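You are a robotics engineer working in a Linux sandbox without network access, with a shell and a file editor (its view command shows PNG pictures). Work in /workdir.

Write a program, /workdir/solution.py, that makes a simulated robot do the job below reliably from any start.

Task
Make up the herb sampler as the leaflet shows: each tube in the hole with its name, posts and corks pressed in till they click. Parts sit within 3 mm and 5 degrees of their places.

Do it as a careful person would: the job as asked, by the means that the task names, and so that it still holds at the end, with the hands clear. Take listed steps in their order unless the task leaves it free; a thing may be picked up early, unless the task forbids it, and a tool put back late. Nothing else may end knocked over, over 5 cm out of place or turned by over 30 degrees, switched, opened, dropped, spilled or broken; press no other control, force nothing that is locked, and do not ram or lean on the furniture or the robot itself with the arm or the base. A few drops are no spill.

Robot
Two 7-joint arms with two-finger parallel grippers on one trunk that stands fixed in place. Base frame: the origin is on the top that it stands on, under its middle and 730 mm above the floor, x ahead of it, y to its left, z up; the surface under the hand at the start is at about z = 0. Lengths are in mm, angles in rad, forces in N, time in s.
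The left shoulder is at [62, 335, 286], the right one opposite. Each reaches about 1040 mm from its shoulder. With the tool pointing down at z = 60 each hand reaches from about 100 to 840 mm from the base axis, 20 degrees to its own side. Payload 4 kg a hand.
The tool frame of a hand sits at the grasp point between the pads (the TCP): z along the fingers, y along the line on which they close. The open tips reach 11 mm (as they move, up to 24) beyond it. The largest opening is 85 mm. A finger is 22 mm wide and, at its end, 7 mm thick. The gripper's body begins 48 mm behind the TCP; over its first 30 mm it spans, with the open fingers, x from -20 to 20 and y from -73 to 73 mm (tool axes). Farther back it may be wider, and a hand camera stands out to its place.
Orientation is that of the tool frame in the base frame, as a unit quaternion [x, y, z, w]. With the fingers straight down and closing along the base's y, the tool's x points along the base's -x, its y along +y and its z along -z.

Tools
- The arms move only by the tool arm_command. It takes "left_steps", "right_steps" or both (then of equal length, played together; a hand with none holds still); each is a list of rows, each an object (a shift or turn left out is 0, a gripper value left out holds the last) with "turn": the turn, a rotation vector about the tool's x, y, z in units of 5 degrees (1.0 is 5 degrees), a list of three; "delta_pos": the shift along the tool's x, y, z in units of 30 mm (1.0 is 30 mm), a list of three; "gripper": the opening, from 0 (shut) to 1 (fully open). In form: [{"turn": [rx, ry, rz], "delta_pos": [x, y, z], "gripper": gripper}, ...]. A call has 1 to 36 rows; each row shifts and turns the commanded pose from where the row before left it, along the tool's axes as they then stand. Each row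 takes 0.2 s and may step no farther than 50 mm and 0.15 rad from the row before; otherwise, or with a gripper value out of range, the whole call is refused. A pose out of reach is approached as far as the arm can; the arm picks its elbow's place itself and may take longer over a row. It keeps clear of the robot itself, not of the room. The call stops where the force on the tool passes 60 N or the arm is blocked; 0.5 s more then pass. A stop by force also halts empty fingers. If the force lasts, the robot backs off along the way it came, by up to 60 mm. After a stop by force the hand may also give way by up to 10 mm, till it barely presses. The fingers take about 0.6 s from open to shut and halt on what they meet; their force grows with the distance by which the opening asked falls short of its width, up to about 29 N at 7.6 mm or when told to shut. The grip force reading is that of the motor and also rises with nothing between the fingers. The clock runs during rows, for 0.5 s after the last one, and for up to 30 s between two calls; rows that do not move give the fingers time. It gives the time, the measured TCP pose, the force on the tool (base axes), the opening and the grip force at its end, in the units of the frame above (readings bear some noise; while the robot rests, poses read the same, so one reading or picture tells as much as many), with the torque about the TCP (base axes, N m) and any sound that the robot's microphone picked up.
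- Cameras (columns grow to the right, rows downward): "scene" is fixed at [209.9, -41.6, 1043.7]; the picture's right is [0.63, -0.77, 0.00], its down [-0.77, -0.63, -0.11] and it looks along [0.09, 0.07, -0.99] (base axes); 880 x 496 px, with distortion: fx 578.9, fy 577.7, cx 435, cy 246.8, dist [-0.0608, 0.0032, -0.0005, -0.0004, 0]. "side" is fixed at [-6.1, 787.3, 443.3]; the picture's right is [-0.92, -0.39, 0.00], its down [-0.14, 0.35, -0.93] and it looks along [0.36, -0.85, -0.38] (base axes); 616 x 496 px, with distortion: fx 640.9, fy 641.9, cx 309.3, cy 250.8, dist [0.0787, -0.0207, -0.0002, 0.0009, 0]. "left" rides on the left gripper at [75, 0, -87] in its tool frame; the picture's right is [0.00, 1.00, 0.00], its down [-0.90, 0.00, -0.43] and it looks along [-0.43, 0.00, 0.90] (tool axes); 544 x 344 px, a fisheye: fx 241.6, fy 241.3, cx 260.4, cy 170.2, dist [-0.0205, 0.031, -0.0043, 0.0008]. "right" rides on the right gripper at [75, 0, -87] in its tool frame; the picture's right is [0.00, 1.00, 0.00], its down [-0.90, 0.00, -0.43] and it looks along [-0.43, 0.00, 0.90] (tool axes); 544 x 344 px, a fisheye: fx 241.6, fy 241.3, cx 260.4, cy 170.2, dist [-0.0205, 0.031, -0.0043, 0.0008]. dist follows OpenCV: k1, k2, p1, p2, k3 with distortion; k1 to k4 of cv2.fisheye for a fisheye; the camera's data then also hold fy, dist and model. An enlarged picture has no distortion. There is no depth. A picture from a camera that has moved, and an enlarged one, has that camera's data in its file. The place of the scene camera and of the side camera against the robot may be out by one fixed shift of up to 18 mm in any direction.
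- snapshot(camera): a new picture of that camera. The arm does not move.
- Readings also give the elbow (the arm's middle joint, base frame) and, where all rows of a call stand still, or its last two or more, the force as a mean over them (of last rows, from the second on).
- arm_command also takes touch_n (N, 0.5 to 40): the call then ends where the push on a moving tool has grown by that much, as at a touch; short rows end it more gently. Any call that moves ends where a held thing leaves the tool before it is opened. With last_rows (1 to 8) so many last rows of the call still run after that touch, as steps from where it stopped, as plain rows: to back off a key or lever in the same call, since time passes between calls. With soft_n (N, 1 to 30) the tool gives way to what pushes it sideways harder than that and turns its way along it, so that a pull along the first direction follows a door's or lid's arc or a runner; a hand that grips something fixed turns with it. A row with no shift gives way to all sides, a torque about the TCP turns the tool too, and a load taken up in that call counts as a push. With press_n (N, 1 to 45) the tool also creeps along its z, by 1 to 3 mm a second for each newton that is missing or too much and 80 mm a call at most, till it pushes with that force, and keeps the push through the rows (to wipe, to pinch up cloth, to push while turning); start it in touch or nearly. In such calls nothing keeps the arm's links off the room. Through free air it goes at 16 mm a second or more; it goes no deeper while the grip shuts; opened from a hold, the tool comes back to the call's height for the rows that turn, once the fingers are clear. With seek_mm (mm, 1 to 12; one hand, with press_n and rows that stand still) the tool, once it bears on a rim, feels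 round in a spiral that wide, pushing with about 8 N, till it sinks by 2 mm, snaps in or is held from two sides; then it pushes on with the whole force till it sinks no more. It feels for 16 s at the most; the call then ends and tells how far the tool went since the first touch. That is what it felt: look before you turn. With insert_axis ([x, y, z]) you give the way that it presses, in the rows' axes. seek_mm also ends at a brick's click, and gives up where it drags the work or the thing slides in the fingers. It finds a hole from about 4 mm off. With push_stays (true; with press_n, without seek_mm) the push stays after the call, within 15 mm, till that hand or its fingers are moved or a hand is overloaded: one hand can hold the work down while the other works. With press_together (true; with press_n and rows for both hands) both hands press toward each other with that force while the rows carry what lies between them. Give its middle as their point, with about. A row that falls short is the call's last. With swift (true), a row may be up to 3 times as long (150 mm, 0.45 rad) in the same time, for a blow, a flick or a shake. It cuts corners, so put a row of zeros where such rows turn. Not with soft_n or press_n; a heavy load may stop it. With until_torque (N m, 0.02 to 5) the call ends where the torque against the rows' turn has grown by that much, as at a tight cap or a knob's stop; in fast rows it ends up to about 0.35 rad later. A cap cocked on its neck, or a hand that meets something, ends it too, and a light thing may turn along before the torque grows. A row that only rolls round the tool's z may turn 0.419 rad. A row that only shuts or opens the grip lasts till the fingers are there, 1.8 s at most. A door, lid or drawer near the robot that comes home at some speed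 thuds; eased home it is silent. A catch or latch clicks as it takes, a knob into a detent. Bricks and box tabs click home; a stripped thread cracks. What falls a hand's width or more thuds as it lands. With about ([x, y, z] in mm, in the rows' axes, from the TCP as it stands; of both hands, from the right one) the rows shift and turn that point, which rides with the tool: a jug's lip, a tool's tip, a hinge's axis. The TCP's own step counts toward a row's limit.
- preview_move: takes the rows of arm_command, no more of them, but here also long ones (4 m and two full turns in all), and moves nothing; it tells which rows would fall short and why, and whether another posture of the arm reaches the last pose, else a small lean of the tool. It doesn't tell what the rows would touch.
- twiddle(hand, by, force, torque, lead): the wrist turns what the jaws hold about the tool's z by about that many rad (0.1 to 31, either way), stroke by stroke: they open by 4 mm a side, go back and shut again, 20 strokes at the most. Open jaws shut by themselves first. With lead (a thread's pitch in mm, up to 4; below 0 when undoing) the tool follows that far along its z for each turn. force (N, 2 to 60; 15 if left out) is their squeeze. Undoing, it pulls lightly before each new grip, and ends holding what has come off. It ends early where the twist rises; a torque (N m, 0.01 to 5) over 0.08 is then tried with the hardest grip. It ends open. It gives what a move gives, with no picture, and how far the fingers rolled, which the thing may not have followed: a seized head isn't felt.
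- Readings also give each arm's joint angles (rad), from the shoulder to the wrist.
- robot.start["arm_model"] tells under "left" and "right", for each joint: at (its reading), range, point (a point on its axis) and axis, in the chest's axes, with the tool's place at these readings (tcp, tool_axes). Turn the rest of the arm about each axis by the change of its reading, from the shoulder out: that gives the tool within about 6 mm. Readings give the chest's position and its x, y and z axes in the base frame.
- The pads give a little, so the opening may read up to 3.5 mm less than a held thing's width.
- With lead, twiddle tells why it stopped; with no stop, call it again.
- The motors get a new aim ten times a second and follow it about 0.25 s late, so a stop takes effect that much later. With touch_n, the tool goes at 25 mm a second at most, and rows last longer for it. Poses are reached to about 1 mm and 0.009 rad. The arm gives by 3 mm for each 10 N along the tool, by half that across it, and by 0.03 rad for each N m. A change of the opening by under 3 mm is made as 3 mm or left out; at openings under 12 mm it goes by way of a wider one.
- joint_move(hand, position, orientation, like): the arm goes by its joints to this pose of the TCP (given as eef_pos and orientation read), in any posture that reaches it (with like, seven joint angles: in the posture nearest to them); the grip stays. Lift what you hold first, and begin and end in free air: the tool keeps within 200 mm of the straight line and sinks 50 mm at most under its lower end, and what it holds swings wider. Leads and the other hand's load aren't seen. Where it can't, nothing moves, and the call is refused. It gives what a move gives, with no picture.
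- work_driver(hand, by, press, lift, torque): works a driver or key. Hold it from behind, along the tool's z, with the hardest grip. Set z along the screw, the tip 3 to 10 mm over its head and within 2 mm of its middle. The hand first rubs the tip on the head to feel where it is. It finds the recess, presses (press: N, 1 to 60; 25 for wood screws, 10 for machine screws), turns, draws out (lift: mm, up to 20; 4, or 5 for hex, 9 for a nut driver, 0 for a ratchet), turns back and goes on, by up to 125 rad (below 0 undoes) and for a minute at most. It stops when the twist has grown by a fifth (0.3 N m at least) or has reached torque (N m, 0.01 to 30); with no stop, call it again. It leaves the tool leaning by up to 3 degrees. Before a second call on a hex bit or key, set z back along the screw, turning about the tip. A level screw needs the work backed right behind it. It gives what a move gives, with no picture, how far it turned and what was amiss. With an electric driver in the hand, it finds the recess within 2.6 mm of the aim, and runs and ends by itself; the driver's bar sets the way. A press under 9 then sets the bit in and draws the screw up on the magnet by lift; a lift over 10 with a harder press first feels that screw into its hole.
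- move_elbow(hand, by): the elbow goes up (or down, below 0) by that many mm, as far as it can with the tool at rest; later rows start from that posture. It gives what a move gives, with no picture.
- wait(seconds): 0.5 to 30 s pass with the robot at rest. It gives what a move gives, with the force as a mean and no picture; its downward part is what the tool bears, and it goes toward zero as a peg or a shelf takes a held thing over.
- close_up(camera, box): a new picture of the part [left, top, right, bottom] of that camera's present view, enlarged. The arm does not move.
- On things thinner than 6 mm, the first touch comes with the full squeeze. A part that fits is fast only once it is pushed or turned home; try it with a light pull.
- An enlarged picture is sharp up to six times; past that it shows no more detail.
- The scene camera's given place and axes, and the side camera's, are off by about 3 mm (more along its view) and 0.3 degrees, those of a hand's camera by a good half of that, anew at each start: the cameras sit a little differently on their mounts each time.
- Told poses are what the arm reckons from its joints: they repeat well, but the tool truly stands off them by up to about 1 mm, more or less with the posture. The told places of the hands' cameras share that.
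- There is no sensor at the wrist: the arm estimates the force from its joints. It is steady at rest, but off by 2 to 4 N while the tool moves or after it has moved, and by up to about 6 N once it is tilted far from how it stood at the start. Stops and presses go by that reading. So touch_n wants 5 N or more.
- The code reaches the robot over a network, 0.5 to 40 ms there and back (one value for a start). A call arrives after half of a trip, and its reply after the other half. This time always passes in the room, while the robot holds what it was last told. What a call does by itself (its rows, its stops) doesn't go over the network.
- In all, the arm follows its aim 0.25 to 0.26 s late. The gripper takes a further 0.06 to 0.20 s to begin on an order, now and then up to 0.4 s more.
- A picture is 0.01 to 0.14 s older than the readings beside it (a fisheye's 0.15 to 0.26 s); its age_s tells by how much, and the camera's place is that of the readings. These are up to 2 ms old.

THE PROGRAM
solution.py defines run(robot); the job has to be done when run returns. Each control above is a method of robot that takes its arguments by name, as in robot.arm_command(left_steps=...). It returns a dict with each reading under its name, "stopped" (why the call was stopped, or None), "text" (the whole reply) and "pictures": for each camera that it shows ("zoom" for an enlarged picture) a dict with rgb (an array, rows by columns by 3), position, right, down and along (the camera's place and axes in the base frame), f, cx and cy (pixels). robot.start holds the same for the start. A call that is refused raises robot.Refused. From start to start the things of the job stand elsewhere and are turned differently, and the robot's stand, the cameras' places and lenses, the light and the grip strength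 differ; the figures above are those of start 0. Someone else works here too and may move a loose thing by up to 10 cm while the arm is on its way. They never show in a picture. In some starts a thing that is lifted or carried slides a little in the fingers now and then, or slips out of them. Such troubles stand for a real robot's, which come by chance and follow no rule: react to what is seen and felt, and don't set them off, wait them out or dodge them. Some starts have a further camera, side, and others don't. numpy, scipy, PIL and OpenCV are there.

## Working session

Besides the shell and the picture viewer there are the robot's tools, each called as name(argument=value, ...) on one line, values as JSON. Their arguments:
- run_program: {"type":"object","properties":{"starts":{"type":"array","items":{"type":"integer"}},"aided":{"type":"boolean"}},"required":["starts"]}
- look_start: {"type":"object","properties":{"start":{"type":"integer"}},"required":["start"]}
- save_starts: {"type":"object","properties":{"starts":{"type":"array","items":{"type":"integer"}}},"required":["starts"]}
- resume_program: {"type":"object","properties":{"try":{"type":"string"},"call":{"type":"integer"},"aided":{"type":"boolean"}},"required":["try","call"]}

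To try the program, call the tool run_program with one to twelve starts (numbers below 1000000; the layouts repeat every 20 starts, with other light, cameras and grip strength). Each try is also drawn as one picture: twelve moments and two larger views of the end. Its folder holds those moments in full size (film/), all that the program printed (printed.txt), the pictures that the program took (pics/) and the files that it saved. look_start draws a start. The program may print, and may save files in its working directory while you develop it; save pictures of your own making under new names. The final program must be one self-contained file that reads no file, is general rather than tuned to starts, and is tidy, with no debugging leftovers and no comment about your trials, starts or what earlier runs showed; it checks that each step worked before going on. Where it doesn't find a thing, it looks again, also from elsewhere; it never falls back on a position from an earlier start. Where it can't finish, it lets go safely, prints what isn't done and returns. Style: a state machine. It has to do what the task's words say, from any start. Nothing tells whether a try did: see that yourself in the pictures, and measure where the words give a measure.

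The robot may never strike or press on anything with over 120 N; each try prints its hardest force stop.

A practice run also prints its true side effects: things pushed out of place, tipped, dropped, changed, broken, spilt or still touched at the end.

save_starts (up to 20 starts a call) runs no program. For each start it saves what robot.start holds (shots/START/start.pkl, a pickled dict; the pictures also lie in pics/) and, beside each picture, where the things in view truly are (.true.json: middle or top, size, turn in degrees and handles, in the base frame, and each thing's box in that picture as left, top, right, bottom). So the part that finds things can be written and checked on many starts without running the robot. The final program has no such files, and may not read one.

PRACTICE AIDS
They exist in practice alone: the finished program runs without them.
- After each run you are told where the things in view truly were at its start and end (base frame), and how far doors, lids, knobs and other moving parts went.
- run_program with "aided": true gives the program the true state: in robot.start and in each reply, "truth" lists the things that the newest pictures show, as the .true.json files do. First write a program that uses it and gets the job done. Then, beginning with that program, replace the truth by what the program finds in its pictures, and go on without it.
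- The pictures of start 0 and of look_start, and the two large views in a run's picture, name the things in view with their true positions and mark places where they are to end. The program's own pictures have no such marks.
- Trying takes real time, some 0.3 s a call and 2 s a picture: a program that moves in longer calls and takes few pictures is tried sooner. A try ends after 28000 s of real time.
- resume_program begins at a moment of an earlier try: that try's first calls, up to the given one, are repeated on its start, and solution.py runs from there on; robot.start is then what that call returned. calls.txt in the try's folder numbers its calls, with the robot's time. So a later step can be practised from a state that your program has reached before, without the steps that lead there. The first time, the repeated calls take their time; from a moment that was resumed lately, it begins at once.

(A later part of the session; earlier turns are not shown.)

run_program(starts=[43,54,59])

```text
start 43: the program ran to its end; ended at 1029 s after 878 calls; force stops 0; side effects: none; picture: runs/035_start43/film.png
truly, at the start (base frame, mm): rack rail middle [434.0, 176.0, 16.0], turned -93.0 degrees; mint tube middle [330.0, 290.0, 68.0], turned -120.0 degrees; camomile tube middle [260.0, 410.0, 68.0], turned -105.0 degrees; hibiscus tube middle [330.0, 350.0, 68.0], turned -90.0 degrees; lavender tube middle [260.0, 350.0, 68.0], turned -75.0 degrees; marigold tube middle [260.0, 290.0, 68.0], turned -60.0 degrees; rack post middle [347.0, -64.0, 19.0], turned -127.0 degrees; rack post middle [396.0, -227.0, 19.0], turned -173.0 degrees; cork stopper middle [271.0, -76.0, 23.0], turned 17.0 degrees; cork stopper middle [322.0, -203.0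, 23.0], turned -142.0 degrees; cork stopper middle [373.0, -136.0, 23.0], turned 45.0 degrees; cork stopper middle [468.0, 5.0, 14.0], turned 88.0 degrees; cork stopper middle [439.0, -250.0, 23.0], turned 73.0 degrees; herb sampler leaflet middle [608.0, 164.0, 133.0], turned -84.0 degrees; sampler board middle [330.0, 90.0, 19.0], turned -90.0 degrees; rack base middle [270.0, 90.0, 21.0], turned -90.0 degrees
truly, at the end (base frame, mm): rack rail middle [271.0, 90.0, 86.0], turned -91.0 degrees; mint tube middle [272.0, 174.0, 78.0], turned 140.0 degrees; camomile tube middle [271.0, 133.0, 78.0], turned 149.0 degrees; hibiscus tube middle [270.0, 90.0, 78.0], turned -136.0 degrees; lavender tube middle [270.0, 48.0, 78.0], turned -167.0 degrees; marigold tube middle [269.0, 7.0, 78.0], turned -61.0 degrees; rack post middle [269.0, -28.0, 56.0], turned -31.0 degrees; rack post middle [272.0, 208.0, 56.0], turned 30.0 degrees; cork stopper middle [270.0, 90.0, 136.0], turned 45.0 degrees; cork stopper middle [270.0, 48.0, 136.0], turned 128.0 degrees; cork stopper middle [271.0, 133.0, 136.0], turned 105.0 degrees; cork stopper middle [272.0, 174.0, 136.0], turned -12.0 degrees; cork stopper middle [269.0, 7.0, 136.0], turned 13.0 degrees; herb sampler leaflet middle [608.0, 164.0, 133.0], turned -84.0 degrees
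125 INJECT drop post [330.   8. 123.]
126 carry: a post slipped out of the fingers
310 INJECT drop rail [345.  88. 126.]
311 carry: a rail slipped out of the fingers
407 INJECT drop tube [272. 172. 173.]
408 carry: a tube slipped out of the fingers
633 INJECT drop cork [ 373. -136.  182.]
634 carry: a cork slipped out of the fingers

start 54: the program ran to its end; ended at 1341 s after 1223 calls; force stops 0; side effects: none; picture: runs/035_start54/film.png
truly, at the start (base frame, mm): rack rail middle [390.0, 40.0, 16.0], turned -90.0 degrees; mint tube middle [330.0, 240.0, 68.0], turned -120.0 degrees; camomile tube middle [260.0, 360.0, 68.0], turned -105.0 degrees; hibiscus tube middle [330.0, 300.0, 68.0], turned -90.0 degrees; lavender tube middle [260.0, 300.0, 68.0], turned -75.0 degrees; marigold tube middle [260.0, 240.0, 68.0], turned -60.0 degrees; rack post middle [341.0, -59.0, 19.0], turned 153.0 degrees; rack post middle [363.0, -200.0, 19.0], turned 157.0 degrees; cork stopper middle [409.0, -293.0, 23.0], turned 25.0 degrees; cork stopper middle [338.0, -300.0, 23.0], turned -108.0 degrees; cork stopper middle [273.0, -237.0, 23.0], turned -75.0 degrees; cork stopper middle [448.0, -1.0, 23.0], turned -65.0 degrees; cork stopper middle [286.0, -160.0, 23.0], turned -166.0 degrees; herb sampler leaflet middle [606.0, -15.0, 133.0], turned -94.0 degrees; sampler board middle [330.0, 40.0, 19.0], turned -90.0 degrees; rack base middle [270.0, 40.0, 21.0], turned -90.0 degrees
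truly, at the end (base frame, mm): rack rail middle [271.0, 39.0, 86.0], turned -89.0 degrees; mint tube middle [270.0, 123.0, 78.0], turned -142.0 degrees; camomile tube middle [271.0, 80.0, 78.0], turned 166.0 degrees; hibiscus tube middle [281.0, 293.0, 50.0], turned -81.0 degrees; lavender tube middle [271.0, -3.0, 78.0], turned 45.0 degrees; marigold tube middle [271.0, -45.0, 78.0], turned 16.0 degrees; rack post middle [270.0, 157.0, 56.0], turned -45.0 degrees; rack post middle [272.0, -79.0, 56.0], turned 122.0 degrees; cork stopper middle [271.0, -45.0, 136.0], turned 102.0 degrees; cork stopper middle [338.0, -302.0, 23.0], turned -104.0 degrees; cork stopper middle [273.0, -237.0, 23.0], turned -75.0 degrees; cork stopper middle [271.0, -3.0, 136.0], turned -140.0 degrees; cork stopper middle [330.0, -207.0, 23.0], turned -168.0 degrees
121 INJECT drop post [ 432. -306.   64.]
122 carry: a post slipped out of the fingers
299 INJECT drop tube [270. 123. 173.]
300 carry: a tube slipped out of the fingers
357 INJECT drop tube [317. 184. 173.]
358 carry: a tube slipped out of the fingers
664 approach: the tube is not where it was
831 INJECT drop cork [ 337. -302.  181.]
832 carry: a cork slipped out of the fingers
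866 choose: there is no way to grasp a tube
950 approach: the cork is not where it was
1015 approach: the tube is not where it was
1099 approach: the rail is not where it was
1124 inspect: the rack is not where it was
1148 inspect: the rack is not where it was
1172 inspect: the rack is not where it was
1196 inspect: the rack is not where it was
1220 inspect: the rack is not where it was
1223 Not done: 1 of 1 rails not in place.
1223 Not done: 3 of 5 tubes not in place.
1223 Not done: 3 of 5 corks not in place.

start 59: the program ran to its end; ended at 1514 s after 1315 calls; force stops 0; side effects: none; picture: runs/035_start59/film.png
truly, at the start (base frame, mm): rack rail middle [390.0, 40.0, 16.0], turned -90.0 degrees; mint tube middle [330.0, 240.0, 68.0], turned -120.0 degrees; camomile tube middle [260.0, 360.0, 68.0], turned -105.0 degrees; hibiscus tube middle [330.0, 300.0, 68.0], turned -90.0 degrees; lavender tube middle [260.0, 300.0, 68.0], turned -75.0 degrees; marigold tube middle [260.0, 240.0, 68.0], turned -60.0 degrees; rack post middle [312.0, -129.0, 19.0], turned 143.0 degrees; rack post middle [428.0, -313.0, 19.0], turned 164.0 degrees; cork stopper middle [356.0, -293.0, 23.0], turned -72.0 degrees; cork stopper middle [425.0, -259.0, 23.0], turned 180.0 degrees; cork stopper middle [271.0, -316.0, 23.0], turned -115.0 degrees; cork stopper middle [471.0, -80.0, 13.0], turned 94.0 degrees; cork stopper middle [332.0, -184.0, 23.0], turned -131.0 degrees; herb sampler leaflet middle [593.0, 93.0, 133.0], turned -91.0 degrees; sampler board middle [330.0, 40.0, 19.0], turned -90.0 degrees; rack base middle [270.0, 40.0, 21.0], turned -90.0 degrees
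truly, at the end (base frame, mm): rack rail middle [270.0, 39.0, 86.0], turned -90.0 degrees; mint tube middle [270.0, 123.0, 78.0], turned -137.0 degrees; camomile tube middle [270.0, 80.0, 78.0], turned 151.0 degrees; hibiscus tube middle [305.0, 295.0, 81.0], turned -97.0 degrees; lavender tube middle [271.0, 38.0, 78.0], turned -120.0 degrees; marigold tube middle [270.0, -46.0, 78.0], turned 15.0 degrees; rack post middle [271.0, -79.0, 56.0], turned 167.0 degrees; rack post middle [269.0, 157.0, 56.0], turned -92.0 degrees; cork stopper middle [361.0, -292.0, 23.0], turned -91.0 degrees; cork stopper middle [270.0, -46.0, 136.0], turned -145.0 degrees; cork stopper middle [271.0, -316.0, 23.0], turned -115.0 degrees; cork stopper middle [495.0, -156.0, 14.0], turned -80.0 degrees; cork stopper middle [393.0, -183.0, 23.0], turned -141.0 degrees
166 INJECT drop post [266. -30.  92.]
167 carry: a post slipped out of the fingers
450 carry: a rail slipped out of the fingers
525 INJECT drop tube [268. 122. 172.]
526 carry: a tube slipped out of the fingers
619 INJECT drop tube [323. 220. 174.]
620 carry: a tube slipped out of the fingers
699 approach: the tube is not where it was
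949 approach: the cork is not where it was
1054 carry: a cork slipped out of the fingers
1160 INJECT drop cork [ 358. -293.  182.]
1161 carry: a cork slipped out of the fingers
1186 inspect: the rack is not where it was
1211 inspect: the rack is not where it was
1236 inspect: the rack is not where it was
1261 inspect: the rack is not where it was
1286 inspect: the rack is not where it was
1311 inspect: the rack is not where it was
1315 Not done: 1 of 5 tubes not in place.
1315 Not done: 4 of 5 corks not in place.
```

```bash
cd /workdir && n=$(grep -n 'INJECT drop tube \[323' runs/035_start59/log.txt | cut -d: -f1); sed -n "$n,\$p" runs/035_start59/log.txt | cut -c1-135 | grep -v -E '       F|^    cork \[|feel|CHOOSE|CALIB|^    rail|out of reach' | head -190
```

```text
INJECT drop tube [323. 220. 174.]
carry: a tube slipped out of the fingers
620 t775 c166 RECOVER
621 t776 c166 SURVEY
    tube [262.9 360.5  67.5] tilt 0.0 az 0 sc 0.67 [ 68.   2.  51. 142.  19.]
    tube [262.7 240.4  67.5] tilt 0.0 az 0 sc 0.65 [ 83.  16.  36. 128.   4.]
    tube [258.3 300.   67.5] tilt 0.0 az 0 sc 0.51 [158. 136.  83.   8. 115.]
    fix [10.95 -1.95 -2.98] [array([ 1.96, -0.16, -2.23]), array([-0.22,  1.65,  0.27])] base [271.7  39.5  21. ] tilt 0.0 az -90 sc 0.
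639 t779 c179 INSPECT
    seat 0 rail ('0.90', True, False, array([0., 0., 0.]))
    seat 0 tube ('0.74', True, 0, array([0., 0., 0.]))
    seat 1 tube None
    seat 2 tube None
    seat 3 tube None
    seat 4 tube None
    seat 0 cork None
658 t806 c180 SEARCH
    tube [262.9 360.5  67.5] tilt 0.0 az 0 sc 0.67 [ 68.   2.  51. 142.  19.]
    tube [262.7 240.4  67.5] tilt 0.0 az 0 sc 0.65 [ 83.  16.  36. 128.   4.]
    tube [258.3 300.   67.5] tilt 0.0 az 0 sc 0.51 [158. 136.  83.   8. 115.]
    tube [338.9 235.5  67.5] tilt 0.0 az 0 sc 0.49 [ 80.  12.  35. 120.   5.]
    tube [262.9 360.5  67.5] tilt 0.0 az 0 sc 0.67 [ 68.   2.  51. 142.  19.]
    tube [262.7 240.4  67.5] tilt 0.0 az 0 sc 0.65 [ 83.  16.  36. 128.   4.]
    tube [258.3 300.   67.5] tilt 0.0 az 0 sc 0.51 [158. 136.  83.   8. 115.]
    tube [338.9 235.5  67.5] tilt 0.0 az 0 sc 0.49 [ 80.  12.  35. 120.   5.]
    tube [262.9 360.5  67.5] tilt 0.0 az 0 sc 0.67 [ 68.   2.  51. 142.  19.]
    tube [262.7 240.4  67.5] tilt 0.0 az 0 sc 0.65 [ 83.  16.  36. 128.   4.]
    tube [258.3 300.   67.5] tilt 0.0 az 0 sc 0.51 [158. 136.  83.   8. 115.]
    tube [338.9 235.5  67.5] tilt 0.0 az 0 sc 0.49 [ 80.  12.  35. 120.   5.]
    tube [262.9 360.5  67.5] tilt 0.0 az 0 sc 0.67 [ 68.   2.  51. 142.  19.]
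    tube [262.7 240.4  67.5] tilt 0.0 az 0 sc 0.65 [ 83.  16.  36. 128.   4.]
    tube [258.3 300.   67.5] tilt 0.0 az 0 sc 0.51 [158. 136.  83.   8. 115.]
    tube [338.9 235.5  67.5] tilt 0.0 az 0 sc 0.49 [ 80.  12.  35. 120.   5.]
    tube [262.9 360.5  67.5] tilt 0.0 az 0 sc 0.67 [ 68.   2.  51. 142.  19.]
    tube [262.7 240.4  67.5] tilt 0.0 az 0 sc 0.65 [ 83.  16.  36. 128.   4.]
    tube [258.3 300.   67.5] tilt 0.0 az 0 sc 0.51 [158. 136.  83.   8. 115.]
    tube [338.9 235.5  67.5] tilt 0.0 az 0 sc 0.49 [ 80.  12.  35. 120.   5.]
    tube [262.9 360.5  67.5] tilt 0.0 az 0 sc 0.67 [ 68.   2.  51. 142.  19.]
    tube [262.7 240.4  67.5] tilt 0.0 az 0 sc 0.65 [ 83.  16.  36. 128.   4.]
    tube [258.3 300.   67.5] tilt 0.0 az 0 sc 0.51 [158. 136.  83.   8. 115.]
    tube [338.9 235.5  67.5] tilt 0.0 az 0 sc 0.49 [ 80.  12.  35. 120.   5.]
    tube [262.9 360.5  67.5] tilt 0.0 az 0 sc 0.67 [ 68.   2.  51. 142.  19.]
    tube [262.7 240.4  67.5] tilt 0.0 az 0 sc 0.65 [ 83.  16.  36. 128.   4.]
    tube [258.3 300.   67.5] tilt 0.0 az 0 sc 0.51 [158. 136.  83.   8. 115.]
    tube [338.9 235.5  67.5] tilt 0.0 az 0 sc 0.49 [ 80.  12.  35. 120.   5.]
    plan 0.4 left [342.  235.5 117. ] (-180,-15) open 39 tube [338.9 235.5  67.5] tilt 0.0 az 0 sc 0.49 herb 2
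692 t854 c203 APPROACH
    seen tube [326.1 238.1  67.8] tilt 0.0 az 0 sc 0.32 moved [-12.8   2.6   0.3] [ 80.  12.  35. 121.   5.]
approach: the tube is not where it was
699 t866 c204 RECOVER
701 t869 c204 SURVEY
    tube [262.9 360.5  67.5] tilt 0.0 az 0 sc 0.67 [ 68.   2.  51. 142.  19.]
    tube [262.7 240.4  67.5] tilt 0.0 az 0 sc 0.65 [ 82.  15.  37. 129.   5.]
    tube [258.2 300.   67.5] tilt 0.0 az 0 sc 0.50 [155. 138.  86.   5. 118.]
    fix [10.95 -1.95 -2.98] [array([ 1.96, -0.16, -2.23]), array([-0.22,  1.65,  0.27])] base [271.7  39.5  21. ] tilt 0.0 az -90 sc 0.
719 t872 c217 INSPECT
    seat 0 rail ('0.88', True, False, array([0., 0., 0.]))
    seat 0 tube ('0.73', True, 0, array([0., 0., 0.]))
    seat 1 tube None
    seat 2 tube None
    seat 3 tube None
    seat 4 tube None
    seat 0 cork None
738 t899 c218 SEARCH
    tube [262.9 360.5  67.5] tilt 0.0 az 0 sc 0.67 [ 68.   2.  51. 142.  19.]
    tube [262.7 240.4  67.5] tilt 0.0 az 0 sc 0.65 [ 82.  15.  37. 129.   5.]
    tube [258.2 300.   67.5] tilt 0.0 az 0 sc 0.50 [155. 138.  86.   5. 118.]
    tube [262.9 360.5  67.5] tilt 0.0 az 0 sc 0.67 [ 68.   2.  51. 142.  19.]
    tube [262.7 240.4  67.5] tilt 0.0 az 0 sc 0.65 [ 82.  15.  37. 129.   5.]
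    tube [258.2 300.   67.5] tilt 0.0 az 0 sc 0.50 [155. 138.  86.   5. 118.]
    tube [262.9 360.5  67.5] tilt 0.0 az 0 sc 0.67 [ 68.   2.  51. 142.  19.]
    tube [262.7 240.4  67.5] tilt 0.0 az 0 sc 0.65 [ 82.  15.  37. 129.   5.]
    tube [258.2 300.   67.5] tilt 0.0 az 0 sc 0.50 [155. 138.  86.   5. 118.]
    tube [262.9 360.5  67.5] tilt 0.0 az 0 sc 0.67 [ 68.   2.  51. 142.  19.]
    tube [262.7 240.4  67.5] tilt 0.0 az 0 sc 0.65 [ 82.  15.  37. 129.   5.]
    tube [258.2 300.   67.5] tilt 0.0 az 0 sc 0.50 [155. 138.  86.   5. 118.]
    tube [262.9 360.5  67.5] tilt 0.0 az 0 sc 0.67 [ 68.   2.  51. 142.  19.]
    tube [262.7 240.4  67.5] tilt 0.0 az 0 sc 0.65 [ 82.  15.  37. 129.   5.]
    tube [258.2 300.   67.5] tilt 0.0 az 0 sc 0.50 [155. 138.  86.   5. 118.]
    tube [262.9 360.5  67.5] tilt 0.0 az 0 sc 0.67 [ 68.   2.  51. 142.  19.]
    tube [262.7 240.4  67.5] tilt 0.0 az 0 sc 0.65 [ 82.  15.  37. 129.   5.]
    tube [258.2 300.   67.5] tilt 0.0 az 0 sc 0.50 [155. 138.  86.   5. 118.]
    tube [262.9 360.5  67.5] tilt 0.0 az 0 sc 0.67 [ 68.   2.  51. 142.  19.]
    tube [262.7 240.4  67.5] tilt 0.0 az 0 sc 0.65 [ 82.  15.  37. 129.   5.]
    tube [258.2 300.   67.5] tilt 0.0 az 0 sc 0.50 [155. 138.  86.   5. 118.]
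    tube [262.9 360.5  67.5] tilt 0.0 az 0 sc 0.67 [ 68.   2.  51. 142.  19.]
    tube [262.7 240.4  67.5] tilt 0.0 az 0 sc 0.65 [ 82.  15.  37. 129.   5.]
    tube [258.2 300.   67.5] tilt 0.0 az 0 sc 0.50 [155. 138.  86.   5. 118.]
    tube [262.9 360.5  67.5] tilt 0.0 az 0 sc 0.67 [ 68.   2.  51. 142.  19.]
    tube [262.7 240.4  67.5] tilt 0.0 az 0 sc 0.65 [ 82.  15.  37. 129.   5.]
    tube [258.2 300.   67.5] tilt 0.0 az 0 sc 0.50 [155. 138.  86.   5. 118.]
    plan 1.2 left [265.7 239.6 117. ] (-195,-15) open 39 tube [262.7 240.4  67.5] tilt 0.0 az 0 sc 0.65 herb 4
781 t968 c259 APPROACH
    seen tube [260.5 239.1  67.5] tilt 0.0 az 0 sc 0.71 moved [-2.2 -1.3  0. ] [ 81.  14.  34. 119.   4.]
    plan 1.2 left [263.2 237.5 117.1] (-210,-15) open 39 tube [260.5 239.1  67.5] tilt 0.0 az 0 sc 0.65 herb 4
789 t979 c259 GRASP
795 t986 c259 CARRY
    placing 0.3 seat 4 [272.3 -43.3 127.6] (-134,-15)
    load w24.8 [-0.05 -0.16  0.03] [ 0.4 -0.1 -0.1] sc 0.64 
801 t992 c260 INSERT
    rack [-0.08  0.53  0.  ] 0.08 deg sc 0.86
808 t1003 c260 CARRY
    placing 0.2 seat 4 [272.2 -42.6 127.6] (-134,-15)
    load w24.8 [-0.04  0.08 -0.01] [ 0. -0. -0.] sc 0.64 
813 t1005 c260 INSERT
    rack [-0.58 -0.41  0.  ] 0.13 deg sc 0.86
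    plan 1.7 left [265.9 361.3 117. ] (-165,-15) open 39 tube [262.9 360.5  67.5] tilt 0.0 az 0 sc 0.67 herb 1
821 t1019 c261 APPROACH
    seen tube [261.  359.7  67.4] tilt 0.0 az 0 sc 0.69 moved [-1.9 -0.8 -0.1] [ 67.   1.  49. 134.  18.]
    plan 1.5 left [263.9 360.5 116.9] (-165,-15) open 39 tube [261.  359.7  67.4] tilt 0.0 az 0 sc 0.67 herb 1
826 t1025 c262 GRASP
832 t1032 c262 CARRY
    placing 0.3 seat 1 [268.3  77.8 127.2] (-269,-15)
    load w24.8 [-0.08  0.52  0.01] [ 0.  -0.1 -0. ] sc 0.60 
838 t1038 c262 INSERT
    rack [-0.22 -0.4   0.  ] 0.08 deg sc 0.85
    plan 1.8 left [261.2 299.2 117. ] (-195,-15) open 39 tube [258.2 300.   67.5] tilt 0.0 az 0 sc 0.50 herb 3
846 t1051 c263 APPROACH
    seen tube [255.  298.7  68.1] tilt 0.0 az 0 sc 0.47 moved [-3.2 -1.3  0.6] [139.  71.  24.  62.  54.]
    plan 1.6 left [258.  297.9 117.6] (-195,-15) open 39 tube [255.  298.7  68.1] tilt 0.0 az 0 sc 0.50 herb 2
851 t1056 c265 GRASP
857 t1063 c265 CARRY
    placing 0.2 seat 2 [270.5  34.9 127.3] (-240,-15)
    load w25.1 [0.36 0.17 0.82] [ 0.1  0.1 -0. ] sc 0.48 
863 t1068 c265 INSERT
    rack [ 0.21 -0.13  0.  ] 0.07 deg sc 0.78
870 t1074 c265 CARRY
    placing 0.1 seat 2 [270.9  34.9 128.2] (-240,-15)
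    load w24.8 [ 0.95 -0.    0.02] [ 0.3  2.  -0.1] sc 0.51 
875 t1077 c265 INSERT
    rack [-0.01  0.33  0.  ] 0.00 deg sc 0.78
891 t1108 c265 INSPECT
    seat 0 rail ('0.86', True, False, array([0., 0., 0.]))
    seat 0 tube ('0.72', True, 0, array([0., 0., 0.]))
    seat 1 tube ('0.78', True, 1, array([0., 0., 0.]))
    seat 2 tube ('0.73', True, 2, array([0., 0., 0.]))
    seat 3 tube None
    seat 4 tube ('0.80', True, 4, array([0., 0., 0.]))
    plan 0.5 right [ 429.2 -263.2   45.4] (-45,15) open 42 cork [ 425.9 -260.    23. ] tilt 0.0 az 0 sc 0.74 herb None
908 t1119 c267 APPROACH
    seen cork [ 425.5 -258.8   22.8] tilt 0.0 az 0 sc 0.77 moved [-0.5  1.1 -0.2] 
    plan 0.5 right [ 428.7 -262.1   45.2] (-45,15) open 42 cork [ 425.5 -258.8   22.8] tilt 0.0 az 0 sc 0.74 herb None
916 t1129 c268 GRASP
923 t1138 c268 CARRY
    placing 0.3 seat 4 [274.6 -46.  159.5] (0,15)
    load w27.3 [ 0.33  0.4  -2.55] [0. 0. 0.] sc 0.65 
928 t1142 c268 INSERT
    rack [0.31 0.9  0.  ] 0.04 deg sc 0.81
    mouth [-0.47 -0.4   0.17] sc 0.71
938 t1152 c268 PRESS
       heard: snap
    plan 0.7 right [ 337.1 -186.9   45.4] (-30,15) open 42 cork [ 333.1 -184.6   23. ] tilt 0.0 az 0 sc 0.71 herb None
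944 t1160 c269 APPROACH
    seen cork [ 334.9 -182.7   22.9] tilt 0.0 az 0 sc 0.06 moved [ 1.7  1.9 -0.1] 
approach: the cork is not where it was
949 t1164 c270 RECOVER
951 t1167 c270 SURVEY
    fix [10.95 -1.95 -2.98] [array([ 1.96, -0.16, -2.23]), array([-0.22,  1.65,  0.27])] base [272.   38.7  21. ] tilt 0.0 az -90 sc 0.
969 t1170 c280 INSPECT
    seat 0 rail ('0.87', True, False, array([0., 0., 0.]))
    seat 0 tube ('0.69', True, 0, array([0., 0., 0.]))
    seat 1 tube ('0.74', True, 1, array([0., 0., 0.]))
    seat 2 tube ('0.73', True, 2, array([0., 0., 0.]))
    seat 3 tube None
    seat 4 tube ('0.74', True, 4, array([0., 0., 0.]))
    seat 0 cork None
    seat 1 cork None
    seat 2 cork None
992 t1195 c281 SEARCH
    plan 0.7 right [470.9 -84.   35.4] (-45,15) open 42 cork [467.6 -80.7  13. ] tilt 0.0 az 0 sc 0.55 herb None
1032 t1242 c299 APPROACH
    seen cork [471.5 -79.8  12. ] tilt 68.0 az -0 sc 0.60 moved [ 3.8  0.9 -1. ] 
    plan 10.1 right [481.  -79.9  31.1] (-0,15) open 42 cork [471.5 -79.8  12. ] tilt 68.0 az -0 sc 0.55 herb None
1039 t1252 c300 APPROACH
    seen cork [471.9 -79.6  10.5] tilt 68.0 az -0 sc 0.67 moved [ 0.4  0.3 -1.5] 
    plan 10.2 right [481.4 -79.6  29.6] (-0,15) open 42 cork [471.9 -79.6  10.5] tilt 68.0 az -0 sc 0.55 herb None
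1044 t1258 c301 GRASP
1051 t1265 c301 CARRY
    placing 2.6 seat None [419.5 -64.   39.8] (-240,-54)
      STOP stopped in row 18 (right hand): the held thing left the tool; the commanded pose is now the measured one
carry: a cork slipped out of the fingers
1054 t1270 c301 RECOVER
1056 t1272 c301 SURVEY
    fix [10.95 -1.95 -2.98] [array([ 1.96, -0.16, -2.23]), array([-0.22,  1.65,  0.27])] base [271.8  38.7  21. ] tilt 0.0 az -90 sc 0.
1075 t1278 c311 INSPECT
    seat 0 rail ('0.57', True, False, array([0., 0., 0.]))
    seat 0 tube ('0.52', True, 0, array([0., 0., 0.]))
    seat 1 tube ('0.57', True, 1, array([0., 0., 0.]))
    seat 2 tube ('0.59', True, 2, array([0., 0., 0.]))
    seat 3 tube None
```

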